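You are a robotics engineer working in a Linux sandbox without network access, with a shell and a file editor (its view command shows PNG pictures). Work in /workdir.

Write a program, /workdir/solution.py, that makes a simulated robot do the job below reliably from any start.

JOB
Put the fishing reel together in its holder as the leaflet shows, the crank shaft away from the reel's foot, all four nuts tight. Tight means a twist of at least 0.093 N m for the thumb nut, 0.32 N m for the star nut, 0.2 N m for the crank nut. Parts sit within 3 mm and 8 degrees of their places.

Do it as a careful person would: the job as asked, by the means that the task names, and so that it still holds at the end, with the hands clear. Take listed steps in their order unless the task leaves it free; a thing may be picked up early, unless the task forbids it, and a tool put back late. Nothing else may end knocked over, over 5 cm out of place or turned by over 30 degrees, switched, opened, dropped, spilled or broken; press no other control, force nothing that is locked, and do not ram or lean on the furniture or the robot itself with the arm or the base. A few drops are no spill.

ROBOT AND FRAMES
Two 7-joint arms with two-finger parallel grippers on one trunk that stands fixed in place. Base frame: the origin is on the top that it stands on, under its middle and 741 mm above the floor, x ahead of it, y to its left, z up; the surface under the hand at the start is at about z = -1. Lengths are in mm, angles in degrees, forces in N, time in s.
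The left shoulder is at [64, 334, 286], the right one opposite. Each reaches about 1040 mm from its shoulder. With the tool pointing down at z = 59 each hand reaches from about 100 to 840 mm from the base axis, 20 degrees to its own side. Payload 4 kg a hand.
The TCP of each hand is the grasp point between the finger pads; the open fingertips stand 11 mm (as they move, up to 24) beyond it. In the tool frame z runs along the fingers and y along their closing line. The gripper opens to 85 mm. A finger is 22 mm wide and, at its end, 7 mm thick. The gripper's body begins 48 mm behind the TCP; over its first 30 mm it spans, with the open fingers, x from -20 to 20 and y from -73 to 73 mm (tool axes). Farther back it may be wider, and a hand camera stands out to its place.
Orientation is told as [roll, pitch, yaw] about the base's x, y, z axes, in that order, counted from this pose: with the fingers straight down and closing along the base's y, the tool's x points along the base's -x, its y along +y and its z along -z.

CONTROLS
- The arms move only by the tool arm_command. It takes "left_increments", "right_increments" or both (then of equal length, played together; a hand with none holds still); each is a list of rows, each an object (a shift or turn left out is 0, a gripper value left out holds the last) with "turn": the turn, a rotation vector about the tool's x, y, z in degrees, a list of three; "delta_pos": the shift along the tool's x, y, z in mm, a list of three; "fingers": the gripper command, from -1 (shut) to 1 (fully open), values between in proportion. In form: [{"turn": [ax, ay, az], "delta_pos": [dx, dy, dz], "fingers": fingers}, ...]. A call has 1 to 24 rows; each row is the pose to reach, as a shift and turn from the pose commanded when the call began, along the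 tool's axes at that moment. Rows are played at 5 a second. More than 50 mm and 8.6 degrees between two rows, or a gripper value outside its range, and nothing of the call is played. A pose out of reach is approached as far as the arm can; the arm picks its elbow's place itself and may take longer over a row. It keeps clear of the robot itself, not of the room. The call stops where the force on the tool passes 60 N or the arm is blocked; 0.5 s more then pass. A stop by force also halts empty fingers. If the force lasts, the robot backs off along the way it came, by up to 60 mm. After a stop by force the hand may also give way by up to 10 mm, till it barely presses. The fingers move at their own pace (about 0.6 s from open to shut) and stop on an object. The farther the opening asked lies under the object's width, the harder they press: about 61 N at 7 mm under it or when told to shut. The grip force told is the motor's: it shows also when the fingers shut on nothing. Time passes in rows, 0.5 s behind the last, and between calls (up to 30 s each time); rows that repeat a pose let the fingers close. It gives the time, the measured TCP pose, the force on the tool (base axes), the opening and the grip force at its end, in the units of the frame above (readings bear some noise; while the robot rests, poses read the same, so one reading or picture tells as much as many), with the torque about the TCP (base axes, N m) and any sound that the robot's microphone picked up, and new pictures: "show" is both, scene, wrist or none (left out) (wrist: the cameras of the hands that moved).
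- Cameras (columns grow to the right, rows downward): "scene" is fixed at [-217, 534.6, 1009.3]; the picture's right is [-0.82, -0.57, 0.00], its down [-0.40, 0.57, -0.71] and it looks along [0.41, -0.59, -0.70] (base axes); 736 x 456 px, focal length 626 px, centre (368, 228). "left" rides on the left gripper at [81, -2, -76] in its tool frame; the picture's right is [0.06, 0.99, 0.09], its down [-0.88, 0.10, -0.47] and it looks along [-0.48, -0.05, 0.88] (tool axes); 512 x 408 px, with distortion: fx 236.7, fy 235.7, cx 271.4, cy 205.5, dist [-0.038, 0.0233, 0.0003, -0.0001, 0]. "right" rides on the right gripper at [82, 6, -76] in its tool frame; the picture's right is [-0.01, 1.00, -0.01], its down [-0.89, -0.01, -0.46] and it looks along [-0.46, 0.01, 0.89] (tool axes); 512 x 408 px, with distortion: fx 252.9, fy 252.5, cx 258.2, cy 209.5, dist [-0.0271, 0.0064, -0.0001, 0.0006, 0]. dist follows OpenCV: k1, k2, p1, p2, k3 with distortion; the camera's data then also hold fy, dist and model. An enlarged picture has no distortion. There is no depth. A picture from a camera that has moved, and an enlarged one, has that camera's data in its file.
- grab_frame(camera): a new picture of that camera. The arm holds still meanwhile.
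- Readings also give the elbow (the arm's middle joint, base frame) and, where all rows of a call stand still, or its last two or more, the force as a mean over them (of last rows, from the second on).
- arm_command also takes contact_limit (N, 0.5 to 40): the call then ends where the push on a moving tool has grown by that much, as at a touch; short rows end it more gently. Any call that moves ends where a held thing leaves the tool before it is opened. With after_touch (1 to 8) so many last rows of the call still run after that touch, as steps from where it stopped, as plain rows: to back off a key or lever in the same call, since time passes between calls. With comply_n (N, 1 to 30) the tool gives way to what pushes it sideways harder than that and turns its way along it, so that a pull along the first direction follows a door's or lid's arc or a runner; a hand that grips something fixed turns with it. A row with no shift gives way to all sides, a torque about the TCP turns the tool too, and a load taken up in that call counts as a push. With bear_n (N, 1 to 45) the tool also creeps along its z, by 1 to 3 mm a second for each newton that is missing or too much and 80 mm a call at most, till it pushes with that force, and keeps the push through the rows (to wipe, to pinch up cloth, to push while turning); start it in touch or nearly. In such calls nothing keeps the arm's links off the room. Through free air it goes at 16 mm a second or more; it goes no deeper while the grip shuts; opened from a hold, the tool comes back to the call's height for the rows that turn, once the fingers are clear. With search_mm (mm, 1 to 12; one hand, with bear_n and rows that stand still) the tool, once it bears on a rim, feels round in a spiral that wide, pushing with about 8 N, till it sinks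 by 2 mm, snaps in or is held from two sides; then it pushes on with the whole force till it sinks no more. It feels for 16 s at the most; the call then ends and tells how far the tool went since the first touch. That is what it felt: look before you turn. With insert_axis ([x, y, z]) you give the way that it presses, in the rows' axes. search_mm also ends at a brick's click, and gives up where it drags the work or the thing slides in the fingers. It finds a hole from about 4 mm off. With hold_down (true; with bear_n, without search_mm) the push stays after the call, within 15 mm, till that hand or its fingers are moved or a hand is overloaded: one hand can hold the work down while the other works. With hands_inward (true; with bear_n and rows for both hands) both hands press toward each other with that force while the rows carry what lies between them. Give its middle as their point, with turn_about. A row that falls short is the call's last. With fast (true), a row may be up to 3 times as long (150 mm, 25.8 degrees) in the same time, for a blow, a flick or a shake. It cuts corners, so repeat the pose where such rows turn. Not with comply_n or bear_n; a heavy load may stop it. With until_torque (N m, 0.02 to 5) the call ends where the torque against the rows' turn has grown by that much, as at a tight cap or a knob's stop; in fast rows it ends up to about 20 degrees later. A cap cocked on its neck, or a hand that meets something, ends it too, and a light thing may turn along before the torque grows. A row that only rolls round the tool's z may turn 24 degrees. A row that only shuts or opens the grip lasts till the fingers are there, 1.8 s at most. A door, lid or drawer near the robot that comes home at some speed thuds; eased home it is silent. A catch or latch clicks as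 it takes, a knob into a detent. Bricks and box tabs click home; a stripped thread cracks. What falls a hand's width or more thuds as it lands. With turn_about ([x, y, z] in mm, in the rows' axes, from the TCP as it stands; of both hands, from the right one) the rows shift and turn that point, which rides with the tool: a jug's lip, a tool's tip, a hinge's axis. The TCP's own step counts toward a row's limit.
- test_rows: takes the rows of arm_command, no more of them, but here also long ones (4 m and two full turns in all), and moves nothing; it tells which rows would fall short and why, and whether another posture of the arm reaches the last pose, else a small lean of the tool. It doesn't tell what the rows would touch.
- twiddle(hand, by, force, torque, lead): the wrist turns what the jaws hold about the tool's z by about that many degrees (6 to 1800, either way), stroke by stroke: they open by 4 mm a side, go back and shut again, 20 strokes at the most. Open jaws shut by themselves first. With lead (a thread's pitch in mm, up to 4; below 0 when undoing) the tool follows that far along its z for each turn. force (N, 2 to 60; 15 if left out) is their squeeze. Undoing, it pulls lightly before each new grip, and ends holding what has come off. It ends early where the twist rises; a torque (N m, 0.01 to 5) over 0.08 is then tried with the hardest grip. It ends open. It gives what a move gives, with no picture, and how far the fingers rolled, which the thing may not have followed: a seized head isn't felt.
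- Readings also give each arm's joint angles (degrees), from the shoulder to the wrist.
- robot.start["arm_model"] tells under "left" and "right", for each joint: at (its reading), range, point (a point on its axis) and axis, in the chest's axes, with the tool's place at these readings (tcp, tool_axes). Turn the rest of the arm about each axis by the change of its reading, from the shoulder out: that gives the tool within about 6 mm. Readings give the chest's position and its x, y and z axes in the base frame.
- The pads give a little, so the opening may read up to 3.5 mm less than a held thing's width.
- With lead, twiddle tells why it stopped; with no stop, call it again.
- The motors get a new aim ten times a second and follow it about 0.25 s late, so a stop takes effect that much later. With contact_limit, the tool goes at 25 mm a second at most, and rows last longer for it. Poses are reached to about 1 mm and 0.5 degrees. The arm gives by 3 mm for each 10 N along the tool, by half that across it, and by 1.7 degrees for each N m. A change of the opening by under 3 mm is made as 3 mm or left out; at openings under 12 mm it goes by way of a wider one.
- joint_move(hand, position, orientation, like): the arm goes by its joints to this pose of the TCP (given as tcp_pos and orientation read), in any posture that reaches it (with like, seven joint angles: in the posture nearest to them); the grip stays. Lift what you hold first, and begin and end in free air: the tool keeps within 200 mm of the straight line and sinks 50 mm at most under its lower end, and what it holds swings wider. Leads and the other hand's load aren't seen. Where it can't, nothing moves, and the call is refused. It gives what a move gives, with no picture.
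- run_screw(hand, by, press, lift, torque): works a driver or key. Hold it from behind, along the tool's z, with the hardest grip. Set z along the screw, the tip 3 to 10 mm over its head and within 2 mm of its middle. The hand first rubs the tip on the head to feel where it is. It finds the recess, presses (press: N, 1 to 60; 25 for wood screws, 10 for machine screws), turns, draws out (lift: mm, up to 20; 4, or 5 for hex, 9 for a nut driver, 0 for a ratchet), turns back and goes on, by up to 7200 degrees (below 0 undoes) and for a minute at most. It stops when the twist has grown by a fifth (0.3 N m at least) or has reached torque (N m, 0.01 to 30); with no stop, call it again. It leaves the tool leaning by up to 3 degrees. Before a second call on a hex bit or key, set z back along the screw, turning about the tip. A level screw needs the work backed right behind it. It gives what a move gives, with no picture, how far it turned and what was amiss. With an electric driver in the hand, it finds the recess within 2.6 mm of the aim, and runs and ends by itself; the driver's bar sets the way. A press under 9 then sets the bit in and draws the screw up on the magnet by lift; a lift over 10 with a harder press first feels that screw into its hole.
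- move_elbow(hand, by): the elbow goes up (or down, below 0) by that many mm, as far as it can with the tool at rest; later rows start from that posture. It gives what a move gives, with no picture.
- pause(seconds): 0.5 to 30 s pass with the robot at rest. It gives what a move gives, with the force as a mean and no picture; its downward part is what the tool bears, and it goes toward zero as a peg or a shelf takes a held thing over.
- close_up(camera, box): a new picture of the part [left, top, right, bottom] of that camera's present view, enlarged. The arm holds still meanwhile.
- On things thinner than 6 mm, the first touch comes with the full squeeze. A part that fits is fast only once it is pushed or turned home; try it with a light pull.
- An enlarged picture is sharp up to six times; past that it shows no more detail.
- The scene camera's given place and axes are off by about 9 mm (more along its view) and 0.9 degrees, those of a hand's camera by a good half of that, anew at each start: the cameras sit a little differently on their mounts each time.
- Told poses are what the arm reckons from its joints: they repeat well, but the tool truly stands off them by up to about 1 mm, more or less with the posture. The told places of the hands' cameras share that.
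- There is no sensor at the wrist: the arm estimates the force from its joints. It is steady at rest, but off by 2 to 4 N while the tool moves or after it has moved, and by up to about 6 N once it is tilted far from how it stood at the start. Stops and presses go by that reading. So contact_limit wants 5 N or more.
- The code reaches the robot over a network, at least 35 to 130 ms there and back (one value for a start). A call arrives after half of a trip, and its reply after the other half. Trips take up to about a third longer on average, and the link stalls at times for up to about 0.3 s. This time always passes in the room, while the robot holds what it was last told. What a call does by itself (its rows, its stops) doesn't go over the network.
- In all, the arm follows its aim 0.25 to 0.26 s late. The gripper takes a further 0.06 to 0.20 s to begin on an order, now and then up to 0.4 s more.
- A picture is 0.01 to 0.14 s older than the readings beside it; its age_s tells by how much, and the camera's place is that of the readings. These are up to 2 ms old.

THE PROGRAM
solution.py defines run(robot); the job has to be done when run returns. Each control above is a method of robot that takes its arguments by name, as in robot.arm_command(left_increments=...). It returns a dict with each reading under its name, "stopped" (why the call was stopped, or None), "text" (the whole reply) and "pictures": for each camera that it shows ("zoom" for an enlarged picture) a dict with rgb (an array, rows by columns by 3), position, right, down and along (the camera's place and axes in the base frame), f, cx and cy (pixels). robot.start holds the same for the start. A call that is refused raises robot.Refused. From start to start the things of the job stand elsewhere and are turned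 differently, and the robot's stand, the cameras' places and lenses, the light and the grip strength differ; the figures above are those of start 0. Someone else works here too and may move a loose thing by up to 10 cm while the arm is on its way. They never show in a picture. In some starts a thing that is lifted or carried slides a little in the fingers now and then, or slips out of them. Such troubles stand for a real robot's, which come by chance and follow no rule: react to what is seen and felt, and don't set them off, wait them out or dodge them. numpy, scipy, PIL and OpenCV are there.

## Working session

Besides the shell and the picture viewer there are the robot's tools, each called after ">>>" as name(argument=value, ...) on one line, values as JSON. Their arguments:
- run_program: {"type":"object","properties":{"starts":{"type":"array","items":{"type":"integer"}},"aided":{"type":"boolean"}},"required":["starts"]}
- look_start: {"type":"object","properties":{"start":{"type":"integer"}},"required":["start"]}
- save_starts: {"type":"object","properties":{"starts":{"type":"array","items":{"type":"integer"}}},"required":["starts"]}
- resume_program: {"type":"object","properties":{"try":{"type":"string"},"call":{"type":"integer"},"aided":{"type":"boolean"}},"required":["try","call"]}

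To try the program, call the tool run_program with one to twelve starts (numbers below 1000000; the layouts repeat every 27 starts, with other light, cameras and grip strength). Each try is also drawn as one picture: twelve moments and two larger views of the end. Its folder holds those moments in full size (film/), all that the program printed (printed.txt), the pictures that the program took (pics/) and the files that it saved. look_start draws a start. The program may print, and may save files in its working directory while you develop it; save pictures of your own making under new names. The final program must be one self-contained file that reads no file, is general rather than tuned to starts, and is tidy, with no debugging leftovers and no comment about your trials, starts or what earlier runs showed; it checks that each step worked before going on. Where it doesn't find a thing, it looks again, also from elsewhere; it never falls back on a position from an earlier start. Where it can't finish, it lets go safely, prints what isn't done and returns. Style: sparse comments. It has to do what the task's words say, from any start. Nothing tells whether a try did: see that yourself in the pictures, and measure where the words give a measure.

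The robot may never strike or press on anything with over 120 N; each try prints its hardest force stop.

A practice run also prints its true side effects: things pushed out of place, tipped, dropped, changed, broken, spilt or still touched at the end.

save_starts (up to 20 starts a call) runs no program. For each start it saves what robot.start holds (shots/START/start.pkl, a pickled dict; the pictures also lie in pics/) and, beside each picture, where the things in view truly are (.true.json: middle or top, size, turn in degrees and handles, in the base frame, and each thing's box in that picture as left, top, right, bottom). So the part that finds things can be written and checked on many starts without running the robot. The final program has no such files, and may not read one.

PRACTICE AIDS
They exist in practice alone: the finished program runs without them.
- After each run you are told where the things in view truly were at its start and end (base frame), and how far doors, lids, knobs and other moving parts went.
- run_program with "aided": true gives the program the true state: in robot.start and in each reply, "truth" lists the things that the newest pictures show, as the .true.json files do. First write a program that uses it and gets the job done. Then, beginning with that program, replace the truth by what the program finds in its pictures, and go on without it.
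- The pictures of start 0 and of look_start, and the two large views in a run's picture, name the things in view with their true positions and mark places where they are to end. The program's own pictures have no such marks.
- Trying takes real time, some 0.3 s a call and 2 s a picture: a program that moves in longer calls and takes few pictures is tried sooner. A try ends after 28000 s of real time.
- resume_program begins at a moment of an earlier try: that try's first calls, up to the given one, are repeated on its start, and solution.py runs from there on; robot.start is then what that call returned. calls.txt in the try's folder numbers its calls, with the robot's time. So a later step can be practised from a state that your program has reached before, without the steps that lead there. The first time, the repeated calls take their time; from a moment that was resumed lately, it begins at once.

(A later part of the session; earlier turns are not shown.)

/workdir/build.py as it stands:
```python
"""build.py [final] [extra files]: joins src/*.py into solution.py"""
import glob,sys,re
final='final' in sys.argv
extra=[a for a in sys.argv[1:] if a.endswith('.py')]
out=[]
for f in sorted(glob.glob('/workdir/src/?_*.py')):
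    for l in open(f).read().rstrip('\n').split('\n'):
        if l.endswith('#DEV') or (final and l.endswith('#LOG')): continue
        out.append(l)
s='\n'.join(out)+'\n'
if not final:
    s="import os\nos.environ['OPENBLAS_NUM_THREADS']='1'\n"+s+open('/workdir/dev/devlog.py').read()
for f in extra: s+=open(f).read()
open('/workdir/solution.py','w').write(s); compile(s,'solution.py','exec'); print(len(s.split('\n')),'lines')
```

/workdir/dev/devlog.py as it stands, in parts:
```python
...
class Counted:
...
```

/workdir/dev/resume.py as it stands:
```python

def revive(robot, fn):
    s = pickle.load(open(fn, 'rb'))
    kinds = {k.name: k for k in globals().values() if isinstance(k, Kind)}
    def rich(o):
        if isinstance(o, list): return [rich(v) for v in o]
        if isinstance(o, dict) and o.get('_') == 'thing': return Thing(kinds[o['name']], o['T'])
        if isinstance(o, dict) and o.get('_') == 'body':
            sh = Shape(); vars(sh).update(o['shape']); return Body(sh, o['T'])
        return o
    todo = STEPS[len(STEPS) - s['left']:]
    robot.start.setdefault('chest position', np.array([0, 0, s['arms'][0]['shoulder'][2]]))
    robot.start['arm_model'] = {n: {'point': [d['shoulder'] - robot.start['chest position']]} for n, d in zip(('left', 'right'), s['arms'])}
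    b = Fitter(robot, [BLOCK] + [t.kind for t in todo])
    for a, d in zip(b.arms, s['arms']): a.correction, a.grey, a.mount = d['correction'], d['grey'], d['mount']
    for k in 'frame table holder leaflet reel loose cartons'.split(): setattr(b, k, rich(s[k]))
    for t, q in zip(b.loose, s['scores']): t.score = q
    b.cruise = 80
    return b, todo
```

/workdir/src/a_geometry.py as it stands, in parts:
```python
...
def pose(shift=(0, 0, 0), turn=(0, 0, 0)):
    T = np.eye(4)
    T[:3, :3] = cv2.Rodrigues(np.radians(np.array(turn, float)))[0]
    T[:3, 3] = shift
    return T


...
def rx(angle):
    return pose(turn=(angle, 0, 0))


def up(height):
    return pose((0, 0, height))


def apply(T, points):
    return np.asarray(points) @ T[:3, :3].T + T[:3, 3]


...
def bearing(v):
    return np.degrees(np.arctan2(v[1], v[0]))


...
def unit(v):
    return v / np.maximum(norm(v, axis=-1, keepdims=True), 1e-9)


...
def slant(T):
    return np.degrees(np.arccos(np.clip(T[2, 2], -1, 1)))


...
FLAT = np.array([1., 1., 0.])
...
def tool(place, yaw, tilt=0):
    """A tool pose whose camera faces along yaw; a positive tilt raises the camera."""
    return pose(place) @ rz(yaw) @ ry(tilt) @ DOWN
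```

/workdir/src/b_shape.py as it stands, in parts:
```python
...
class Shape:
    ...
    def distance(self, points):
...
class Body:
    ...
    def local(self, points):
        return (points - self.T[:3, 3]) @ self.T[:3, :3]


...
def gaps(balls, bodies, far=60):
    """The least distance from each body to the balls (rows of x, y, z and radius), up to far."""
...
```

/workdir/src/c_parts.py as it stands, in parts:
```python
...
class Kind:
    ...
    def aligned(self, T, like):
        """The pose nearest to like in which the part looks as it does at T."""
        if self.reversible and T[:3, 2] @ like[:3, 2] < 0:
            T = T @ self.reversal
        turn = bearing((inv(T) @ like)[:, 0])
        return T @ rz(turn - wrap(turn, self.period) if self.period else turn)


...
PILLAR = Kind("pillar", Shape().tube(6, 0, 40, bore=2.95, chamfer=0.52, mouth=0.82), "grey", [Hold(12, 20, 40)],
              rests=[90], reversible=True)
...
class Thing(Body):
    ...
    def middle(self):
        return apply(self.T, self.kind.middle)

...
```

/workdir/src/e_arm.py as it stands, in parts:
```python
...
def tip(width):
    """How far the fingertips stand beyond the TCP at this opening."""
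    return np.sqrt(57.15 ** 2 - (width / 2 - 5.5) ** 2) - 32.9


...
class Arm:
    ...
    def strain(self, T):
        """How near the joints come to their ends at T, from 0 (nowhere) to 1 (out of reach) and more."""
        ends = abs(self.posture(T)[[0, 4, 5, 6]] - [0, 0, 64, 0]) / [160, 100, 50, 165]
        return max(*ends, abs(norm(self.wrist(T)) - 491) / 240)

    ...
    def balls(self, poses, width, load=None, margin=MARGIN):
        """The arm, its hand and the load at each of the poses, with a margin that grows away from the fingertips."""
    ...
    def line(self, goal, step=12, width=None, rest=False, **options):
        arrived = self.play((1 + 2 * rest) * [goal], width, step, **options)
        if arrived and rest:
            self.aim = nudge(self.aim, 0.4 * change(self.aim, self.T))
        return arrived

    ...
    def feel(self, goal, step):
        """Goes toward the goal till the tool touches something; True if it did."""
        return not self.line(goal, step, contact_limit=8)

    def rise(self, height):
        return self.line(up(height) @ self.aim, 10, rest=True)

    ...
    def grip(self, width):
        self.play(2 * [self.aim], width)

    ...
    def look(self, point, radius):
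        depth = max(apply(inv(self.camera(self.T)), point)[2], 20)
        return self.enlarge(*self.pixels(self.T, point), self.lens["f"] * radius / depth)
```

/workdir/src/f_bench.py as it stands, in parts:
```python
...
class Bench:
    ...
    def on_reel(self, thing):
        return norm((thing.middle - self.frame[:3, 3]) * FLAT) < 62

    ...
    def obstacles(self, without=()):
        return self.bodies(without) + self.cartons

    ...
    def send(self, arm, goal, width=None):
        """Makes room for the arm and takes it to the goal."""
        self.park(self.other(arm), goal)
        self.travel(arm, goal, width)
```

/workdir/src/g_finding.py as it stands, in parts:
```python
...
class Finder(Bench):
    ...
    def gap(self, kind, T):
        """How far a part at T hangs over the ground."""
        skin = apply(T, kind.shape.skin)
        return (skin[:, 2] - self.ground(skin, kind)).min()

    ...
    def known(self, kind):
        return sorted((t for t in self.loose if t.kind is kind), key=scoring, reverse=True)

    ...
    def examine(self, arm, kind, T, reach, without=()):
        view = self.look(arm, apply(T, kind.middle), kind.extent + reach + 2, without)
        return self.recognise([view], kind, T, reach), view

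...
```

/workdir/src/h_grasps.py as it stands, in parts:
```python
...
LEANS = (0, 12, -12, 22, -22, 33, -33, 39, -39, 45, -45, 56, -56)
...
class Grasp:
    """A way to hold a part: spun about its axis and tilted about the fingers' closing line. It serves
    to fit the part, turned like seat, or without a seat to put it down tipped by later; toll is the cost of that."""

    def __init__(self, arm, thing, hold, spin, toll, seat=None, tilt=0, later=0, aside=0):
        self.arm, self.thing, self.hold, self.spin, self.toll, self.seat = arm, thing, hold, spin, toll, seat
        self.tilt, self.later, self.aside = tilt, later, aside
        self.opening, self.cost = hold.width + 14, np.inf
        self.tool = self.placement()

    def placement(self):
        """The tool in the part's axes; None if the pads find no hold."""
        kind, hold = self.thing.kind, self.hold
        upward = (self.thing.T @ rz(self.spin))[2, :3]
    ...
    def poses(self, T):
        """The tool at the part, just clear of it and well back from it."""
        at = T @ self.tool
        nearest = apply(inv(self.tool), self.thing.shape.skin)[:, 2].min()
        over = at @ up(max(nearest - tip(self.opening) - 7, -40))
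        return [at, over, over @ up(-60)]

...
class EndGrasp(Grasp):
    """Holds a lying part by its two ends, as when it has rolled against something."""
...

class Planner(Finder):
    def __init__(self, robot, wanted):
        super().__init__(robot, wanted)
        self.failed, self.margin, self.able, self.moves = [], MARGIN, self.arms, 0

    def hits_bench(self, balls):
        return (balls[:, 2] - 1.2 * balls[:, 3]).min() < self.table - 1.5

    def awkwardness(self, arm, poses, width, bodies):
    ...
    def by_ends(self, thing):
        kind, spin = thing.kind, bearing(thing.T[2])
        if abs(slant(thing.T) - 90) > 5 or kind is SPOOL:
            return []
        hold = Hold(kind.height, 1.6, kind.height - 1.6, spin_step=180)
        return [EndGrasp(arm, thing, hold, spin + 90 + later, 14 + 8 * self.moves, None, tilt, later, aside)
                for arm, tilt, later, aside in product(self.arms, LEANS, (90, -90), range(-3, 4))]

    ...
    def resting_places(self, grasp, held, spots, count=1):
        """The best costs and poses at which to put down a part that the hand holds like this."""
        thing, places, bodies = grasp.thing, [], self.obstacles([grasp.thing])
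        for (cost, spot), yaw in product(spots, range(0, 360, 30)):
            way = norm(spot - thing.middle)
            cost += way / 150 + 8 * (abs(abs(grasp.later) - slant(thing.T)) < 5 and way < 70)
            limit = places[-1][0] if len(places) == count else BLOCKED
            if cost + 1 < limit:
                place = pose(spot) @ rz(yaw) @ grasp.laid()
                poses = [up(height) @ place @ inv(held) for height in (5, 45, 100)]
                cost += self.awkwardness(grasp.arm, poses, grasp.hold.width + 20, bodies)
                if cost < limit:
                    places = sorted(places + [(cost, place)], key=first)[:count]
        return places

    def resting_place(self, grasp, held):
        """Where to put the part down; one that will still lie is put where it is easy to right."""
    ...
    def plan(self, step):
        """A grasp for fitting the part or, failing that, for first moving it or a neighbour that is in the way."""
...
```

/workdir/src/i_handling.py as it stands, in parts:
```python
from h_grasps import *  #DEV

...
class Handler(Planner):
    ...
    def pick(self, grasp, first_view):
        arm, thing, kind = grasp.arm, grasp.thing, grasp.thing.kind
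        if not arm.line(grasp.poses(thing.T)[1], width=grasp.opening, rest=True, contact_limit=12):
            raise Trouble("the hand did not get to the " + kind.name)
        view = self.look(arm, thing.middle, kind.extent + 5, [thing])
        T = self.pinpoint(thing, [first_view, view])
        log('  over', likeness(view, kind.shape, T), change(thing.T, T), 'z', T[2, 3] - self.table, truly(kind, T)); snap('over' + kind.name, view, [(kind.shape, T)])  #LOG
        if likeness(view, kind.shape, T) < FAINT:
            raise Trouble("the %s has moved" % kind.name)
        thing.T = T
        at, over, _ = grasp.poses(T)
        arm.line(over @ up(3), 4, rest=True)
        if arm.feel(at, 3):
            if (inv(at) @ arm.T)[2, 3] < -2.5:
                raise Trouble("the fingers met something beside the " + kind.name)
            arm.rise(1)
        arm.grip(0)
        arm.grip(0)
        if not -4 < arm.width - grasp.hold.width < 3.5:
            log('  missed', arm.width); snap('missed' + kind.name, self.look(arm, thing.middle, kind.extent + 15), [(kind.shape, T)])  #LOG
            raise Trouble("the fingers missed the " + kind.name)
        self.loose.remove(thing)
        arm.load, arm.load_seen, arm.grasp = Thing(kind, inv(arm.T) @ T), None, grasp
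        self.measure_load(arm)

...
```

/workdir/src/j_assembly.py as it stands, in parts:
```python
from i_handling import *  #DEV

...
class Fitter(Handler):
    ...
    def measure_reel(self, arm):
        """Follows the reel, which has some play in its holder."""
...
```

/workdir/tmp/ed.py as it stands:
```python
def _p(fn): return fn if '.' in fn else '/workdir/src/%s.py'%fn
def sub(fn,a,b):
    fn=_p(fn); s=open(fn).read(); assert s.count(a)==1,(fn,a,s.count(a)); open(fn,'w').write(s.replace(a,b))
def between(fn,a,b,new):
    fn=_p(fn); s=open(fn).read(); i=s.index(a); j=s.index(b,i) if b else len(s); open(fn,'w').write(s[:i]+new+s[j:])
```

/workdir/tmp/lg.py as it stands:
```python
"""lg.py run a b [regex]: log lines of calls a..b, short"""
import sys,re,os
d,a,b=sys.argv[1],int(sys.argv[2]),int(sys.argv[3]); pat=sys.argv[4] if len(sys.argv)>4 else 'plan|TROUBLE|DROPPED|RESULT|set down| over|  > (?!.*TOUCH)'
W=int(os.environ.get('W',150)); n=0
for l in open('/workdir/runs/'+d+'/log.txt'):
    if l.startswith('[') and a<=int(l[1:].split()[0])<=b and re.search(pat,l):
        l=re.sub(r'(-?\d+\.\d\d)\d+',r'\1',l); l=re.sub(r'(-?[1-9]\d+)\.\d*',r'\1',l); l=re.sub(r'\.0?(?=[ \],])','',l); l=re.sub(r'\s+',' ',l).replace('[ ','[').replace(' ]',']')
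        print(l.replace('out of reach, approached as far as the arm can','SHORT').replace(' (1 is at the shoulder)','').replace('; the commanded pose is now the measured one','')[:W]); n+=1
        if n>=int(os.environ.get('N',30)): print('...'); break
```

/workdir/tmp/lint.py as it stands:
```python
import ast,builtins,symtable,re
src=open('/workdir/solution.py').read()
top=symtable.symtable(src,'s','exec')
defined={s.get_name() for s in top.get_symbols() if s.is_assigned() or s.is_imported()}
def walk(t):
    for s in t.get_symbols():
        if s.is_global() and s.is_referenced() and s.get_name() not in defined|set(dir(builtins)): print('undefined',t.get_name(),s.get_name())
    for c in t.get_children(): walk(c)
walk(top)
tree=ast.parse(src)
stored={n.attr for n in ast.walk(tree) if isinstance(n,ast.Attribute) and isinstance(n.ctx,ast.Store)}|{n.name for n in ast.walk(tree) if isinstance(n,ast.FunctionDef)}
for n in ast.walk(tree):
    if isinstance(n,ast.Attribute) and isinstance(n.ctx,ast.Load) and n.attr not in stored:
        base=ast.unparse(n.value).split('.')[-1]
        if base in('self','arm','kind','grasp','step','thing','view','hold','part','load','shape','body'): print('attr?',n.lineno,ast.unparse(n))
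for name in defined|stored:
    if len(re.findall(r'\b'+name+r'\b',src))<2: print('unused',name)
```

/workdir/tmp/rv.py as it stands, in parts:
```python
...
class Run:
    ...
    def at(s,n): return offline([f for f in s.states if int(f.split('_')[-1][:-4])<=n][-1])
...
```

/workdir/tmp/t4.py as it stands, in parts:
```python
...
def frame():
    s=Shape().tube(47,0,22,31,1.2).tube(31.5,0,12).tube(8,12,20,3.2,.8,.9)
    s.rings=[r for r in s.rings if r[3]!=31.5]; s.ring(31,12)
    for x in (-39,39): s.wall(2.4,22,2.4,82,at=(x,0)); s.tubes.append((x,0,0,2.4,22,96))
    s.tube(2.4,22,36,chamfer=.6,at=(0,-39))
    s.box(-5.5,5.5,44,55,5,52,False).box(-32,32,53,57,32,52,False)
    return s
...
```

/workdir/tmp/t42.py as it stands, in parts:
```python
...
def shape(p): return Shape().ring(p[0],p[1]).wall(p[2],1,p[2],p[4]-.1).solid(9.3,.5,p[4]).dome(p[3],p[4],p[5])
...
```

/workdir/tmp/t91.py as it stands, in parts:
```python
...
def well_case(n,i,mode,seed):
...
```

```bash
cd /workdir/tmp && python3 - <<'E'
from ed import *
sub('h_grasps','''    to fit the part, turned like seat, or without a seat to put it down tipped by later; toll is the cost of that."""

''','''    to fit the part, turned like seat, or without a seat to put it down tipped by later; toll is the cost of that."""
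    press = 0

''')
sub('h_grasps','''class Planner(Finder):''','''class RimGrasp(Grasp):
    """Holds a part that lies in the frame's well by what shows of its ends; the fingertips slide along the rim."""
    press = 4.5

    def placement(self):
        T = tool(self.thing.middle + (self.thing.kind.radius - 0.5) * Z, bearing(self.thing.T[:, 2]) + self.later)
        return inv(self.thing.T) @ T @ pose((2.2 * self.aside, 0, -tip(self.hold.width)))


class Planner(Finder):''')
sub('h_grasps','''        return [EndGrasp(arm, thing, hold, spin + 90 + later, 14 + 8 * self.moves, None, tilt, later, aside)
                for arm, tilt, later, aside in product(self.arms, LEANS, (90, -90), range(-3, 4))]''',
'''        sunken = norm(apply(inv(self.frame), thing.middle) * (1, 1, 2) - 32 * Z) < 21
        sort, tilts = (RimGrasp, [0]) if sunken else (EndGrasp, LEANS)
        return [sort(arm, thing, hold, spin + 90 + later, 14 + 8 * self.moves, None, tilt, later, aside)
                for arm, tilt, later, aside in product(self.arms, tilts, (90, -90), range(-3, 4))]''')
sub('h_grasps','''        sunken = norm(apply(inv(self.frame), thing.middle) * (1, 1, 2) - 32 * Z) < 21
''','''        sunken = self.on_reel(thing) and 12 < thing.middle[2] - self.frame[2, 3] < 20
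''')
sub('i_handling','''        if arm.feel(at, 3):
''','''        if arm.feel(at @ up(grasp.press), 3):
''')
E
(OPENBLAS_NUM_THREADS=1 timeout 550 python3 t91.py 1 12 lie & OPENBLAS_NUM_THREADS=1 timeout 550 python3 t91.py 2 12 lie; wait)
```

```text
lie [F22,0,261 s89] [F8,2,413 s89] [F12,1,91 s90] [F16,2,813 s89] R [F1,0,558 s90] [F5,0,657 s90] [F15,0,260 s89] R [F18,1,945 s90] R R 296 s
lie R [F25,0,34 s90] [F22,0,948 s90] R [F7,0,827 s90] R [F2,2,27 s90] [F20,1,837 s89] [F22,1,329 s89] [F21,0,123 s90] [F3,2,453 s90] [F3,1,383 s89] 333 s
```

```bash
cd /workdir && diff -r src old/src_039 | grep -v pycache | head -50; cd tmp; cat > t92.py <<'E'
from t91 import *
for n,i,sd in ((22,0,261),(8,2,413),(12,1,91),(16,2,813),(1,0,558),(5,0,657),(15,0,260),(18,1,945),(25,0,34),(22,0,948),(7,0,827),(2,2,27)):
    b,st,t=well_case(n,i,'lie',sd); b.margin=0
    m=apply(inv(b.frame),t.middle); best=None
    for g in b.by_ends(t):
        ps=g.poses(t.T); s=max(map(g.arm.strain,ps))
        if s>.97: continue
        B=g.arm.balls(ps,47,margin=0); bs=b.obstacles([t]); c=gaps(B,bs); k=c.argmin()
        d=bs[k].shape.distance(bs[k].local(B[:,:3]))-B[:,3]; j=d.argmin()
        r=(round(c[k],1),g.aside,bs[k].kind.name,apply(inv(b.frame),B[j,:3]).round())
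        if best is None or r[0]>best[0]: best=r
    print(n,i,sd,'az',round(bearing(m)),'d',norm(m[:2]).round(1),best)
E
python3 t92.py
```

```text
diff -r src/h_grasps.py old/src_039/h_grasps.py
36d35
<     press = 0
81,89d79
< class RimGrasp(Grasp):
<     """Holds a part that lies in the frame's well by what shows of its ends; the fingertips slide along the rim."""
<     press = 4.5
< 
<     def placement(self):
<         T = tool(self.thing.middle + (self.thing.kind.radius - 0.5) * Z, bearing(self.thing.T[:, 2]) + self.later)
<         return inv(self.thing.T) @ T @ pose((2.2 * self.aside, 0, -tip(self.hold.width)))
< 
< 
201,204c191,192
<         sunken = self.on_reel(thing) and 12 < thing.middle[2] - self.frame[2, 3] < 20
<         sort, tilts = (RimGrasp, [0]) if sunken else (EndGrasp, LEANS)
<         return [sort(arm, thing, hold, spin + 90 + later, 14 + 8 * self.moves, None, tilt, later, aside)
<                 for arm, tilt, later, aside in product(self.arms, tilts, (90, -90), range(-3, 4))]
---
>         return [EndGrasp(arm, thing, hold, spin + 90 + later, 14 + 8 * self.moves, None, tilt, later, aside)
>                 for arm, tilt, later, aside in product(self.arms, LEANS, (90, -90), range(-3, 4))]
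diff -r src/i_handling.py old/src_039/i_handling.py
53c53
<         if arm.feel(at @ up(grasp.press), 3):
---
>         if arm.feel(at, 3):
22 0 261 az 52 d 17.2 (np.float64(-7.1), -3, 'reel frame', array([38., -4., 85.]))
8 2 413 az 48 d 14.8 (np.float64(-4.3), 3, 'reel frame', array([37., -6., 85.]))
12 1 91 az 100 d 17.3 (np.float64(-4.2), -3, 'reel frame', array([-36.,   8.,  71.]))
16 2 813 az 90 d 16.1 (np.float64(-4.3), -3, 'reel frame', array([-43.,   7.,  71.]))
1 0 558 az -123 d 14.6 (np.float64(-6.7), 3, 'reel frame', array([-36.,   3.,  85.]))
5 0 657 az -50 d 16.6 (np.float64(-6.9), -1, 'reel frame', array([38.,  4., 90.]))
15 0 260 az -20 d 16.6 None
18 1 945 az 68 d 15.4 (np.float64(-6.5), -1, 'reel frame', array([35.,  2., 85.]))
25 0 34 az -119 d 15.9 (np.float64(-7.7), -2, 'reel frame', array([-36.,   1.,  85.]))
22 0 948 az -142 d 15.8 (np.float64(-1.6), 3, 'reel frame', array([-38.,   9.,  90.]))
7 0 827 az -62 d 16.3 (np.float64(-7.5), -1, 'reel frame', array([38., -3., 90.]))
2 2 27 az -117 d 15.3 (np.float64(-7.8), 2, 'pillar', array([-37.,   1.,  32.]))
```

```bash
cd /workdir; tail -3 runs/042_start205/calls.txt | cut -c1-150; head -2 runs/042_start205/calls.txt | cut -c1-150; ls runs/042_start205/pics | tail -4
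```

```text
421 545.0 s arm_command
422 547.5 s arm_command
423 547.6 s close_up
1 0.1 s grab_frame
2 0.1 s grab_frame
464_zoom.json
464_zoom.png
469_zoom.json
469_zoom.png
```

View /workdir/runs/042_start205/pics/469_zoom.png

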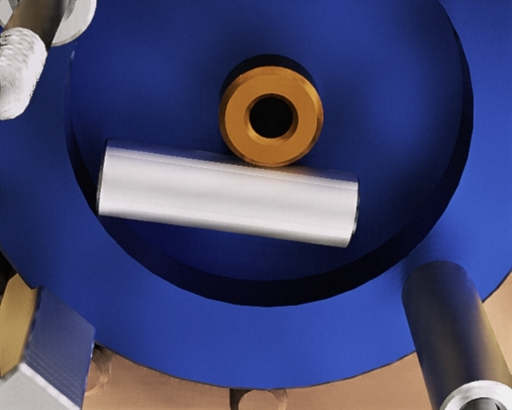

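```bash
cd /workdir && cat > dev/x9.py <<'E'

def run(robot):
    robot = Counted(robot)
    b, todo = revive(robot, '/workdir/runs/039_start205/state_350.pkl')
    arm = b.arms[0]
    t = b.known(PILLAR)[0]
    b.measure_reel(arm)
    for roll, lift in ((0, 1), (0, 1), (8, 1), (8, 1)):
        seen, _ = b.examine(arm, PILLAR, t.T, 14, [t]); t.T = PILLAR.aligned(up(-b.gap(PILLAR, seen.T)) @ seen.T, t.T)
        out = unit((t.middle - b.frame[:3, 3]) * FLAT)
        options = []
        for yaw, shift in product((0, 180), range(-15, 16, 3)):
            T = tool(t.middle * FLAT + (b.frame[2, 3] + 18) * Z, bearing(t.T[:, 2]) + yaw) @ pose((shift, 0, 0))
            T = T @ rx(roll * np.sign(T[:3, 1] @ out)) @ up(-tip(16))
            if arm.strain(T) < 0.97:
                options.append((gaps(arm.balls([up(1.5) @ T, T @ up(-20), T @ up(-40)], 15, margin=0), b.obstacles([t])).min(), shift, T))
        cl, shift, T = max(options, key=first)
        print(roll, shift, 'clear', round(cl, 1), apply(inv(b.frame), t.middle).round(1), round(bearing((inv(b.frame) @ t.T)[:, 2])), round(-T[:3, 2] @ out, 2))
        if cl < -0.6: continue
        b.send(arm, T @ up(-100), 16)
        arm.line(T @ up(-10), 6, rest=True, contact_limit=10)
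        touched = arm.feel(T @ up(4), 1)
        z0 = arm.T[2, 3] - T[2, 3]; f0 = arm.force
        arm.rise(lift); z1 = arm.T[2, 3] - T[2, 3]
        arm.grip(0); arm.grip(0)
        w = arm.width; z2 = arm.T[2, 3] - T[2, 3]; f = arm.force
        here = arm.aim
        ok = arm.rise(15); arm.look(t.middle, 40)
        print('  ', touched, np.round([z0, z1, z2], 1), w, f0, f, ok, arm.width)
        arm.feel(up(3) @ here, 2); arm.grip(16); arm.line(T @ up(-100), rest=True); arm.grip(50)
E
python3 build.py dev/resume.py dev/x9.py
```

```text
2424 lines
```

>>> resume_program(try="042_start205", call=423, aided=true)

```text
start 205: the program ran to its end; ended at 645 s after 65 calls; force stops 0; side effects: none; picture: runs/043_start205/film.png
truly, at the start (base frame, mm): spacer pillar middle [431.0, -34.0, 11.0], turned 148.0 degrees; spacer pillar middle [465.0, -198.0, 11.0], turned -141.0 degrees; spacer pillar middle [256.0, -447.0, 11.0], turned -77.0 degrees; line spool middle [366.0, -48.0, 30.0], turned -89.0 degrees; bridge plate middle [221.0, -19.0, 23.0], turned -114.0 degrees; small gear middle [180.0, -368.0, -3.0], turned -58.0 degrees; large gear middle [489.0, -213.0, -5.0], turned -139.0 degrees; drag collar middle [173.0, -209.0, 0.0], turned 62.0 degrees; gear cover middle [466.0, -321.0, 4.0], turned -65.0 degrees; double crank middle [458.0, -542.0, 6.0], turned -88.0 degrees; thumb nut middle [243.0, -420.0, -2.0], turned 44.0 degrees; thumb nut middle [328.0, -185.0, -2.0], turned -81.0 degrees; crank nut middle [334.0, -488.0, -1.0], turned 152.0 degrees; leaflet middle [644.0, -204.0, 123.0], turned -83.0 degrees; spool block middle [367.0, -83.0, 4.0], turned -89.0 degrees; reel frame middle [323.0, -311.0, 55.0],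 turned -86.0 degrees
truly, at the end (base frame, mm): spacer pillar middle [315.0, -273.0, 47.0], turned 60.0 degrees; spacer pillar middle [320.0, -350.0, 47.0], turned -123.0 degrees; spacer pillar middle [328.0, -302.0, 23.0], turned 27.0 degrees; line spool middle [366.0, -48.0, 30.0], turned -89.0 degrees; bridge plate middle [221.0, -19.0, 23.0], turned -114.0 degrees; small gear middle [180.0, -368.0, -3.0], turned -58.0 degrees; large gear middle [489.0, -213.0, -5.0], turned -139.0 degrees; drag collar middle [173.0, -209.0, 0.0], turned 62.0 degrees; gear cover middle [466.0, -321.0, 4.0], turned -65.0 degrees; double crank middle [458.0, -542.0, 6.0], turned -88.0 degrees; thumb nut middle [243.0, -420.0, -2.0], turned 44.0 degrees; thumb nut middle [328.0, -185.0, -2.0], turned -81.0 degrees; star nut middle [145.0, -534.0, -3.0], turned 75.0 degrees; crank nut middle [334.0, -488.0, -1.0], turned 152.0 degrees; reel frame middle [322.0, -311.0, 55.0], turned -86.0 degrees; spool block middle [367.0, -83.0, 4.0], turned -89.0 degrees
0 -6 clear 0.4 [-4.9 13.8 19.9] 38 0.0
   False [-0.  -0.   3.3] 0.0 [-1.9  1.7  8.5] [ 0.5 -1.6  8.9] False 0.0
0 6 clear 0.8 [-9.7 10.8 22.8] 22 -0.0
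   True [1.  2.4 3.3] 0.0 [-0.8 -1.6  2.4] [-1.3 -1.9  4.4] False 0.0
8 6 clear 0.9 [-9.6 10.9 22.8] 21 0.13
   True [3.6 4.9 4.9] 0.0 [-0.3  0.2  3.1] [-0.5 -0.4  2.7] True 0.0
8 6 clear 0.8 [-9.7 11.  22.9] 21 0.13
   True [3.9 4.5 4.3] 0.0 [-1.4 -1.2  2.3] [-1.9 -0.9  1.5] True 0.0
```

```bash
cd /workdir && cp old/src_039/h_grasps.py old/src_039/i_handling.py src/ && cd tmp && python3 - <<'E'
from ed import *
sub('h_grasps','''            way = norm(spot - thing.middle)
            cost += way / 150 + 8 * (abs(abs(grasp.later) - slant(thing.T)) < 5 and way < 70)
''','''            way = norm(spot - thing.middle)
            over_reel = norm((np.linspace(thing.middle, spot) - self.frame[:3, 3]) * FLAT, axis=1).min() < 90
            cost += way / 150 + 6 * over_reel + 8 * (abs(abs(grasp.later) - slant(thing.T)) < 5 and way < 70)
''')
E
cd ..
cat > tmp/t93.py <<'E'
from rv import *
R=Run('039_start205'); b=R.at(298)
st=b.todo[0]; g=b.plan(st)
print(g.arm.name,g.seat is None,g.cost,g.thing.middle,b.frame[:3,3],[a.name for a in b.able])
print(b.resting_place(g,inv(g.tool))[:3,3])
E
cd tmp && python3 t93.py; W=200 python3 lg.py 039_start205 298 330 'plan|TROUBLE|hop|set down'
```

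```text
left True 13.598009559116282 [ 257.28 -446.7    10.77] [ 319.38 -312.23    6.62] ['left']
[ 179.38 -272.23   -9.23]
[298 381] plan right pillar [257 -446 10] slant 0.08 spin 120 tilt -11 later 0 open 26 cost 7.79 relay 
[301 387] hop right 28 2 0.86 0.64 
[316 403] hop right 17 1.6 3.1 0.33 
[317 406] hop right 39 2.6 26 121 
[317 406] TROUBLE the right arm was held up on its way 
[321 411] hop right 20 1.8 0.2 0.69 
[322 415] hop right 57 3.7 0.3 0.54 
```

```bash
cd /workdir && python3 build.py && python3 tmp/lint.py | grep -v "undefined top"; cp -r src old/src_044; df -h /workdir | tail -1
```

```text
2364 lines
unused __getattr__
/dev/vda        252G   16G   66G  19% /
```

>>> run_program(starts=[207,208,209,210,211,212,213,214,215,216])

```text
start 207: the program ran to its end; ended at 1857 s after 1314 calls; force stops 0; side effects: none; picture: runs/044_start207/film.png
truly, at the start (base frame, mm): spacer pillar middle [504.0, 355.0, 16.0], turned -79.0 degrees; spacer pillar middle [554.0, 298.0, 16.0], turned 75.0 degrees; spacer pillar middle [293.0, 548.0, 16.0], turned -121.0 degrees; line spool middle [368.0, 434.0, 31.0], turned 7.0 degrees; bridge plate middle [404.0, 567.0, 28.0], turned -90.0 degrees; small gear middle [233.0, 193.0, 2.0], turned 6.0 degrees; large gear middle [153.0, -119.0, 1.0], turned 35.0 degrees; drag collar middle [445.0, 59.0, 6.0], turned 20.0 degrees; gear cover middle [185.0, 42.0, 10.0], turned 134.0 degrees; double crank middle [464.0, -75.0, 12.0], turned 20.0 degrees; thumb nut middle [296.0, 346.0, 3.0], turned 2.0 degrees; thumb nut middle [492.0, 315.0, 3.0], turned 107.0 degrees; star nut middle [532.0, 41.0, 2.0], turned 24.0 degrees; crank nut middle [178.0, 346.0, 5.0], turned -43.0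 degrees; spool block middle [457.0, 423.0, 9.0], turned -95.0 degrees; reel frame middle [372.0, 210.0, 60.0], turned -95.0 degrees
truly, at the end (base frame, mm): spacer pillar middle [328.0, 218.0, 52.0], turned -87.0 degrees; spacer pillar middle [372.0, 251.0, 52.0], turned 52.0 degrees; spacer pillar middle [361.0, 173.0, 52.0], turned 176.0 degrees; line spool middle [367.0, 212.0, 55.0], turned -108.0 degrees; bridge plate middle [367.0, 212.0, 104.0], turned -98.0 degrees; drag collar middle [343.0, 216.0, 96.0], turned 42.0 degrees; gear cover middle [367.0, 212.0, 91.0], turned -98.0 degrees; double crank middle [343.0, 216.0, 133.0], turned -96.0 degrees; thumb nut middle [361.0, 173.0, 103.0], turned 121.0 degrees; thumb nut middle [372.0, 251.0, 103.0], turned -97.0 degrees; star nut middle [343.0, 216.0, 112.0], turned -117.0 degrees; crank nut middle [343.0, 215.0, 134.0], turned -93.0 degrees
Trying anew: the small gear has moved.
Trying anew: the left arm was held up on its way.
Trying anew: the right arm was held up on its way.

start 208: the program ran to its end; ended at 1823 s after 1228 calls; force stops 0; side effects: none; picture: runs/044_start208/film.png
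truly, at the start (base frame, mm): spacer pillar middle [330.0, 345.0, 18.0], turned 24.0 degrees; spacer pillar middle [434.0, 50.0, 18.0], turned 172.0 degrees; spacer pillar middle [361.0, -75.0, 18.0], turned 67.0 degrees; line spool middle [523.0, 83.0, 33.0], turned -48.0 degrees; bridge plate middle [500.0, 367.0, 30.0], turned 159.0 degrees; small gear middle [407.0, 186.0, 4.0], turned 20.0 degrees; large gear middle [292.0, -238.0, 3.0], turned -36.0 degrees; drag collar middle [180.0, -141.0, 8.0], turned 94.0 degrees; gear cover middle [62.0, 189.0, 12.0], turned 120.0 degrees; double crank middle [211.0, -26.0, 14.0], turned 28.0 degrees; thumb nut middle [433.0, -12.0, 5.0], turned -23.0 degrees; thumb nut middle [348.0, 385.0, 5.0], turned 36.0 degrees; star nut middle [265.0, 261.0, 4.0], turned -151.0 degrees; crank nut middle [188.0, 76.0, 7.0], turned 75.0 degrees; reel frame middle [324.0, 99.0, 62.0], turned -137.0 degrees; leaflet middle [596.0, -95.0, 131.0], turned -137.0 degrees
truly, at the end (base frame, mm): spacer pillar middle [296.0, 133.0, 54.0], turned 110.0 degrees; spacer pillar middle [292.0, 78.0, 54.0], turned -101.0 degrees; spacer pillar middle [351.0, 129.0, 54.0], turned 78.0 degrees; line spool middle [322.0, 104.0, 57.0], turned -54.0 degrees; bridge plate middle [322.0, 104.0, 106.0], turned -139.0 degrees; small gear middle [322.0, 104.0, 86.0], turned -43.0 degrees; drag collar middle [306.0, 122.0, 99.0], turned 118.0 degrees; gear cover middle [321.0, 103.0, 94.0], turned -139.0 degrees; double crank middle [306.0, 121.0, 136.0], turned 37.0 degrees; thumb nut middle [351.0, 129.0, 105.0], turned 67.0 degrees; thumb nut middle [292.0, 78.0, 105.0], turned -92.0 degrees; star nut middle [306.0, 122.0, 114.0], turned -100.0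 degrees; crank nut middle [306.0, 122.0, 137.0], turned 173.0 degrees; fishing line carton middle [206.0, -456.0, 78.0], turned -141.0 degrees
Trying anew: the left arm was held up on its way.
Trying anew: the right arm was held up on its way.

start 209: the program ran to its end; ended at 1627 s after 1134 calls; force stops 0; side effects: none; picture: runs/044_start209/film.png
truly, at the start (base frame, mm): spacer pillar middle [373.0, 301.0, 15.0], turned 143.0 degrees; spacer pillar middle [374.0, -18.0, 15.0], turned 103.0 degrees; spacer pillar middle [441.0, 173.0, 15.0], turned -96.0 degrees; line spool middle [657.0, 92.0, 30.0], turned -1.0 degrees; bridge plate middle [332.0, 395.0, 27.0], turned 48.0 degrees; small gear middle [485.0, 165.0, 1.0], turned -151.0 degrees; large gear middle [266.0, 190.0, -1.0], turned 50.0 degrees; drag collar middle [74.0, 154.0, 4.0], turned -109.0 degrees; gear cover middle [190.0, 44.0, 8.0], turned -143.0 degrees; double crank middle [265.0, -88.0, 10.0], turned 165.0 degrees; thumb nut middle [407.0, -86.0, 2.0], turned 83.0 degrees; thumb nut middle [523.0, 71.0, 2.0], turned 162.0 degrees; star nut middle [526.0, 15.0, 1.0], turned -77.0 degrees; crank nut middle [317.0, -143.0, 3.0], turned -117.0 degrees; leaflet middle [563.0, -182.0, 127.0], turned -138.0 degrees; reel frame middle [379.0, 100.0, 59.0], turned -139.0 degrees
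truly, at the end (base frame, mm): spacer pillar middle [407.0, 129.0, 51.0], turned 137.0 degrees; spacer pillar middle [347.0, 80.0, 51.0], turned 142.0 degrees; spacer pillar middle [352.0, 136.0, 51.0], turned -72.0 degrees; line spool middle [377.0, 105.0, 54.0], turned 53.0 degrees; bridge plate middle [377.0, 106.0, 103.0], turned -141.0 degrees; small gear middle [377.0, 105.0, 83.0], turned 135.0 degrees; large gear middle [361.0, 124.0, 81.0], turned 82.0 degrees; drag collar middle [361.0, 124.0, 95.0], turned -27.0 degrees; gear cover middle [377.0, 105.0, 90.0], turned -140.0 degrees; double crank middle [362.0, 124.0, 132.0], turned -140.0 degrees; thumb nut middle [407.0, 130.0, 102.0], turned -166.0 degrees; thumb nut middle [347.0, 80.0, 101.0], turned -168.0 degrees; star nut middle [362.0, 124.0, 110.0], turned -20.0 degrees; crank nut middle [362.0, 124.0, 133.0], turned 12.0 degrees; fishing line carton middle [246.0, -459.0, 75.0], turned -142.0 degrees

start 210: the program ran to its end; ended at 1599 s after 1102 calls; force stops 0; side effects: none; picture: runs/044_start210/film.png
truly, at the start (base frame, mm): spacer pillar middle [543.0, 92.0, 20.0], turned 44.0 degrees; spacer pillar middle [498.0, 106.0, 20.0], turned 89.0 degrees; spacer pillar middle [486.0, 422.0, 34.0], turned 76.0 degrees; line spool middle [363.0, 392.0, 35.0], turned 148.0 degrees; bridge plate middle [163.0, 136.0, 32.0], turned 123.0 degrees; small gear middle [572.0, 160.0, 6.0], turned -59.0 degrees; large gear middle [308.0, -42.0, 4.0], turned 83.0 degrees; drag collar middle [443.0, -135.0, 9.0], turned 100.0 degrees; gear cover middle [251.0, -175.0, 13.0], turned 60.0 degrees; double crank middle [429.0, -41.0, 15.0], turned 102.0 degrees;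 thumb nut middle [309.0, 480.0, 7.0], turned 40.0 degrees; thumb nut middle [91.0, 112.0, 7.0], turned -90.0 degrees; star nut middle [361.0, -1.0, 6.0], turned 45.0 degrees; crank nut middle [394.0, 283.0, 8.0], turned -43.0 degrees; reel frame middle [358.0, 149.0, 64.0], turned -66.0 degrees; leaflet middle [676.0, 49.0, 132.0], turned -99.0 degrees
truly, at the end (base frame, mm): spacer pillar middle [315.0, 135.0, 56.0], turned -60.0 degrees; spacer pillar middle [363.0, 109.0, 56.0], turned 75.0 degrees; spacer pillar middle [342.0, 183.0, 56.0], turned 32.0 degrees; line spool middle [352.0, 146.0, 59.0], turned 57.0 degrees; bridge plate middle [352.0, 146.0, 108.0], turned -74.0 degrees; small gear middle [352.0, 146.0, 88.0], turned 138.0 degrees; large gear middle [330.0, 140.0, 86.0], turned 49.0 degrees; drag collar middle [330.0, 140.0, 100.0], turned 38.0 degrees; gear cover middle [353.0, 146.0, 95.0], turned -74.0 degrees; double crank middle [330.0, 140.0, 137.0], turned 107.0 degrees; thumb nut middle [363.0, 108.0, 106.0], turned -68.0 degrees; thumb nut middle [341.0, 183.0, 107.0], turned -68.0 degrees; star nut middle [329.0, 140.0, 116.0], turned 140.0 degrees; crank nut middle [329.0, 140.0, 138.0], turned 32.0 degrees

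start 211: the program ran to its end; ended at 1886 s after 1372 calls; force stops 0; side effects: none; picture: runs/044_start211/film.png
truly, at the start (base frame, mm): spacer pillar middle [361.0, -48.0, 18.0], turned -120.0 degrees; spacer pillar middle [279.0, 150.0, 18.0], turned 81.0 degrees; spacer pillar middle [228.0, -148.0, 18.0], turned 81.0 degrees; line spool middle [256.0, 195.0, 33.0], turned 41.0 degrees; bridge plate middle [519.0, -147.0, 30.0], turned -95.0 degrees; small gear middle [490.0, -396.0, 4.0], turned 156.0 degrees; large gear middle [314.0, 58.0, 3.0], turned 55.0 degrees; drag collar middle [211.0, -381.0, 8.0], turned -58.0 degrees; gear cover middle [316.0, -535.0, 12.0], turned -43.0 degrees; double crank middle [226.0, -224.0, 14.0], turned 179.0 degrees; thumb nut middle [252.0, -301.0, 5.0], turned 50.0 degrees; thumb nut middle [286.0, 20.0, 5.0], turned 35.0 degrees; star nut middle [460.0, -283.0, 4.0], turned -144.0 degrees; crank nut middle [529.0, -290.0, 7.0], turned 10.0 degrees; leaflet middle [698.0, -156.0, 131.0], turned -91.0 degrees; spool block middle [508.0, 29.0, 11.0], turned -72.0 degrees
truly, at the end (base frame, mm): spacer pillar middle [370.0, -214.0, 54.0], turned -141.0 degrees; spacer pillar middle [333.0, -172.0, 54.0], turned -44.0 degrees; spacer pillar middle [376.0, -137.0, 54.0], turned 96.0 degrees; line spool middle [372.0, -176.0, 57.0], turned -24.0 degrees; bridge plate middle [372.0, -176.0, 106.0], turned -94.0 degrees; large gear middle [348.0, -174.0, 84.0], turned -9.0 degrees; drag collar middle [348.0, -174.0, 98.0], turned -79.0 degrees; gear cover middle [372.0, -176.0, 93.0], turned -94.0 degrees; double crank middle [348.0, -174.0, 135.0], turned -90.0 degrees; thumb nut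 middle [369.0, -215.0, 105.0], turned 107.0 degrees; thumb nut middle [375.0, -137.0, 105.0], turned 95.0 degrees; star nut middle [348.0, -174.0, 114.0], turned 52.0 degrees; crank nut middle [348.0, -174.0, 136.0], turned 102.0 degrees
Trying anew: the right arm was held up on its way.
Trying anew: the right arm was held up on its way.

start 212: the program ran to its end; ended at 1809 s after 1218 calls; force stops 0; side effects: none; picture: runs/044_start212/film.png
truly, at the start (base frame, mm): spacer pillar middle [456.0, -67.0, 11.0], turned 72.0 degrees; spacer pillar middle [251.0, 202.0, -3.0], turned 122.0 degrees; spacer pillar middle [301.0, 235.0, 11.0], turned -14.0 degrees; line spool middle [433.0, -4.0, 26.0], turned -124.0 degrees; bridge plate middle [531.0, 416.0, 23.0], turned -31.0 degrees; small gear middle [342.0, 329.0, -3.0], turned -110.0 degrees; large gear middle [214.0, 179.0, -4.0], turned -58.0 degrees; drag collar middle [206.0, 266.0, 1.0], turned -171.0 degrees; gear cover middle [66.0, 143.0, 5.0], turned 84.0 degrees; double crank middle [192.0, -165.0, 7.0], turned 34.0 degrees; thumb nut middle [377.0, 265.0, -2.0], turned 76.0 degrees; thumb nut middle [222.0, -13.0, -2.0], turned 171.0 degrees; star nut middle [406.0, 129.0, -3.0], turned -34.0 degrees; crank nut middle [608.0, 58.0, 0.0], turned 80.0 degrees; leaflet middle [519.0, -194.0, 124.0], turned -133.0 degrees; spool block middle [574.0, 176.0, 4.0], turned -114.0 degrees
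truly, at the end (base frame, mm):

start 213: the program ran to its end; ended at 1882 s after 1257 calls; force stops 0; side effects: none; picture: runs/044_start213/film.png
truly, at the start (base frame, mm): spacer pillar middle [291.0, 239.0, 31.0], turned 143.0 degrees; spacer pillar middle [481.0, 469.0, 15.0], turned -164.0 degrees; spacer pillar middle [266.0, 295.0, 15.0], turned 83.0 degrees; line spool middle [36.0, 239.0, 30.0], turned 86.0 degrees; bridge plate middle [199.0, 462.0, 27.0], turned 69.0 degrees; small gear middle [142.0, -12.0, 1.0], turned -141.0 degrees; large gear middle [383.0, -187.0, 0.0], turned 151.0 degrees; drag collar middle [452.0, 197.0, 5.0], turned -24.0 degrees; gear cover middle [265.0, -89.0, 9.0], turned 94.0 degrees; double crank middle [493.0, -67.0, 11.0], turned -101.0 degrees; thumb nut middle [454.0, 95.0, 2.0], turned -79.0 degrees; thumb nut middle [200.0, 276.0, 2.0], turned 51.0 degrees; star nut middle [504.0, 388.0, 1.0], turned -105.0 degrees; crank nut middle [296.0, 17.0, 4.0], turned 170.0 degrees; float carton middle [655.0, 583.0, 80.0], turned -123.0 degrees; spool block middle [402.0, 417.0, 8.0], turned -96.0 degrees
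truly, at the end (base frame, mm): spacer pillar middle [280.0, 178.0, 51.0], turned 41.0 degrees; spacer pillar middle [315.0, 135.0, 51.0], turned 63.0 degrees; line spool middle [319.0, 174.0, 54.0], turned 95.0 degrees; bridge plate middle [319.0, 175.0, 103.0], turned -96.0 degrees; drag collar middle [295.0, 177.0, 95.0], turned -19.0 degrees; gear cover middle [319.0, 174.0, 90.0], turned -96.0 degrees; double crank middle [295.0, 178.0, 132.0], turned -94.0 degrees; thumb nut middle [323.0, 213.0, 102.0], turned 6.0 degrees; thumb nut middle [315.0, 135.0, 102.0], turned 99.0 degrees; star nut middle [295.0, 177.0, 111.0], turned -16.0 degrees; crank nut middle [295.0, 177.0, 133.0], turned -101.0 degrees
Trying anew: the right arm was held up on its way.

start 214: the program ran to its end; ended at 1886 s after 1346 calls; force stops 0; side effects: none; picture: runs/044_start214/film.png
truly, at the start (base frame, mm): spacer pillar middle [280.0, -202.0, 15.0], turned 164.0 degrees; spacer pillar middle [487.0, -72.0, 15.0], turned -46.0 degrees; spacer pillar middle [365.0, 100.0, 27.0], turned -90.0 degrees; line spool middle [178.0, 40.0, 30.0], turned 173.0 degrees; bridge plate middle [97.0, -144.0, 27.0], turned -132.0 degrees; small gear middle [366.0, 98.0, 1.0], turned -38.0 degrees; large gear middle [398.0, 46.0, -1.0], turned -71.0 degrees; drag collar middle [459.0, -168.0, 4.0], turned 19.0 degrees; gear cover middle [479.0, -367.0, 8.0], turned 133.0 degrees; double crank middle [562.0, -109.0, 10.0], turned 135.0 degrees; thumb nut middle [379.0, -300.0, 2.0], turned 167.0 degrees; thumb nut middle [306.0, -226.0, 2.0], turned -62.0 degrees; star nut middle [316.0, 147.0, 1.0], turned -128.0 degrees; crank nut middle [565.0, -311.0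, 3.0], turned 174.0 degrees; leaflet middle [520.0, 157.0, 127.0], turned -50.0 degrees; spool block middle [211.0, 142.0, 8.0], turned -50.0 degrees
truly, at the end (base frame, mm): spacer pillar middle [285.0, -121.0, 51.0], turned 156.0 degrees; spacer pillar middle [293.0, -67.0, 51.0], turned -85.0 degrees; spacer pillar middle [340.0, -129.0, 51.0], turned -128.0 degrees; line spool middle [316.0, -98.0, 54.0], turned -179.0 degrees; bridge plate middle [317.0, -98.0, 103.0], turned -52.0 degrees; small gear middle [317.0, -99.0, 83.0], turned -107.0 degrees; large gear middle [298.0, -113.0, 81.0], turned -67.0 degrees; drag collar middle [297.0, -113.0, 95.0], turned 43.0 degrees; gear cover middle [316.0, -98.0, 90.0], turned -53.0 degrees; double crank middle [298.0, -113.0, 132.0], turned -54.0 degrees; thumb nut middle [340.0, -129.0, 101.0], turned 169.0 degrees; thumb nut middle [293.0, -67.0, 102.0], turned 31.0 degrees; star nut middle [298.0, -113.0, 110.0], turned -65.0 degrees; crank nut middle [298.0, -113.0, 133.0], turned -81.0 degrees; float carton middle [269.0, 444.0, 45.0], turned -48.0 degrees
Trying anew: the gear cover has moved.

start 215: the program ran to its end; ended at 1856 s after 1320 calls; force stops 0; side effects: none; picture: runs/044_start215/film.png
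truly, at the start (base frame, mm): spacer pillar middle [502.0, 106.0, 13.0], turned -1.0 degrees; spacer pillar middle [450.0, -203.0, 13.0], turned -106.0 degrees; spacer pillar middle [229.0, -176.0, 13.0], turned -42.0 degrees; line spool middle [234.0, 198.0, 28.0], turned -123.0 degrees; bridge plate middle [472.0, -105.0, 25.0], turned -156.0 degrees; small gear middle [331.0, 71.0, -1.0], turned -38.0 degrees; large gear middle [333.0, -302.0, -3.0], turned -129.0 degrees; drag collar middle [275.0, -41.0, 2.0], turned -106.0 degrees; gear cover middle [251.0, -407.0, 6.0], turned 95.0 degrees; double crank middle [206.0, -270.0, 8.0], turned -84.0 degrees; thumb nut middle [416.0, -397.0, 0.0], turned -81.0 degrees; thumb nut middle [454.0, -247.0, 0.0], turned 85.0 degrees; star nut middle [166.0, -159.0, -1.0], turned 88.0 degrees; crank nut middle [431.0, -342.0, 1.0], turned 89.0 degrees; leaflet middle [675.0, -209.0, 126.0], turned -84.0 degrees; spool block middle [427.0, 59.0, 6.0], turned -59.0 degrees
truly, at the end (base frame, mm): spacer pillar middle [342.0, -125.0, 49.0], turned -1.0 degrees; spacer pillar middle [304.0, -164.0, 49.0], turned 164.0 degrees; spacer pillar middle [343.0, -202.0, 49.0], turned -118.0 degrees; line spool middle [343.0, -164.0, 52.0], turned -109.0 degrees; bridge plate middle [342.0, -163.0, 101.0], turned -90.0 degrees; small gear middle [343.0, -164.0, 81.0], turned -85.0 degrees; drag collar middle [319.0, -163.0, 93.0], turned -2.0 degrees; gear cover middle [343.0, -164.0, 88.0], turned -89.0 degrees; double crank middle [319.0, -164.0, 130.0], turned -88.0 degrees; thumb nut middle [343.0, -203.0, 100.0], turned -54.0 degrees; thumb nut middle [342.0, -125.0, 100.0], turned -139.0 degrees; star nut middle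 [318.0, -163.0, 109.0], turned -154.0 degrees; crank nut middle [318.0, -163.0, 131.0], turned -144.0 degrees
Trying anew: the large gear has moved.

start 216: the program ran to its end; ended at 1961 s after 1297 calls; force stops 0; side effects: none; picture: runs/044_start216/film.png
truly, at the start (base frame, mm): spacer pillar middle [417.0, -141.0, 19.0], turned -127.0 degrees; spacer pillar middle [163.0, -73.0, 19.0], turned 52.0 degrees; spacer pillar middle [248.0, -304.0, 35.0], turned 94.0 degrees; line spool middle [486.0, -169.0, 34.0], turned 42.0 degrees; bridge plate middle [163.0, 57.0, 31.0], turned 72.0 degrees; small gear middle [390.0, -410.0, 5.0], turned 11.0 degrees; large gear middle [459.0, -372.0, 3.0], turned -25.0 degrees; drag collar middle [426.0, -182.0, 8.0], turned 129.0 degrees; gear cover middle [197.0, -419.0, 12.0], turned -9.0 degrees; double crank middle [182.0, -286.0, 14.0], turned 91.0 degrees; thumb nut middle [258.0, -153.0, 6.0], turned 73.0 degrees; thumb nut middle [311.0, -131.0, 6.0], turned -134.0 degrees; star nut middle [347.0, -467.0, 5.0], turned -44.0 degrees; crank nut middle [421.0, -512.0, 7.0], turned -19.0 degrees; spool block middle [427.0, -18.0, 12.0], turned -103.0 degrees; leaflet middle [656.0, -278.0, 131.0], turned -90.0 degrees
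truly, at the end (base frame, mm): spacer pillar middle [277.0, -259.0, 55.0], turned -160.0 degrees; spacer pillar middle [315.0, -299.0, 55.0], turned 69.0 degrees; spacer pillar middle [318.0, -222.0, 55.0], turned 16.0 degrees; line spool middle [316.0, -260.0, 58.0], turned 115.0 degrees; bridge plate middle [316.0, -260.0, 107.0], turned -93.0 degrees; small gear middle [316.0, -260.0, 87.0], turned -27.0 degrees; large gear middle [292.0, -258.0, 85.0], turned -19.0 degrees; drag collar middle [293.0, -259.0, 99.0], turned 128.0 degrees; gear cover middle [316.0, -260.0, 94.0], turned -92.0 degrees; double crank middle [292.0, -259.0, 136.0], turned -94.0 degrees; thumb nut middle [315.0, -299.0, 105.0], turned 107.0 degrees; thumb nut middle [318.0, -221.0, 106.0], turned 0.0 degrees; star nut middle [292.0, -259.0, 114.0], turned 99.0 degrees; crank nut middle [292.0, -259.0, 137.0], turned 105.0 degrees
Trying anew: the small gear has moved.
Trying anew: no free way for the left arm.
Trying anew: the right arm was held up on its way.
```

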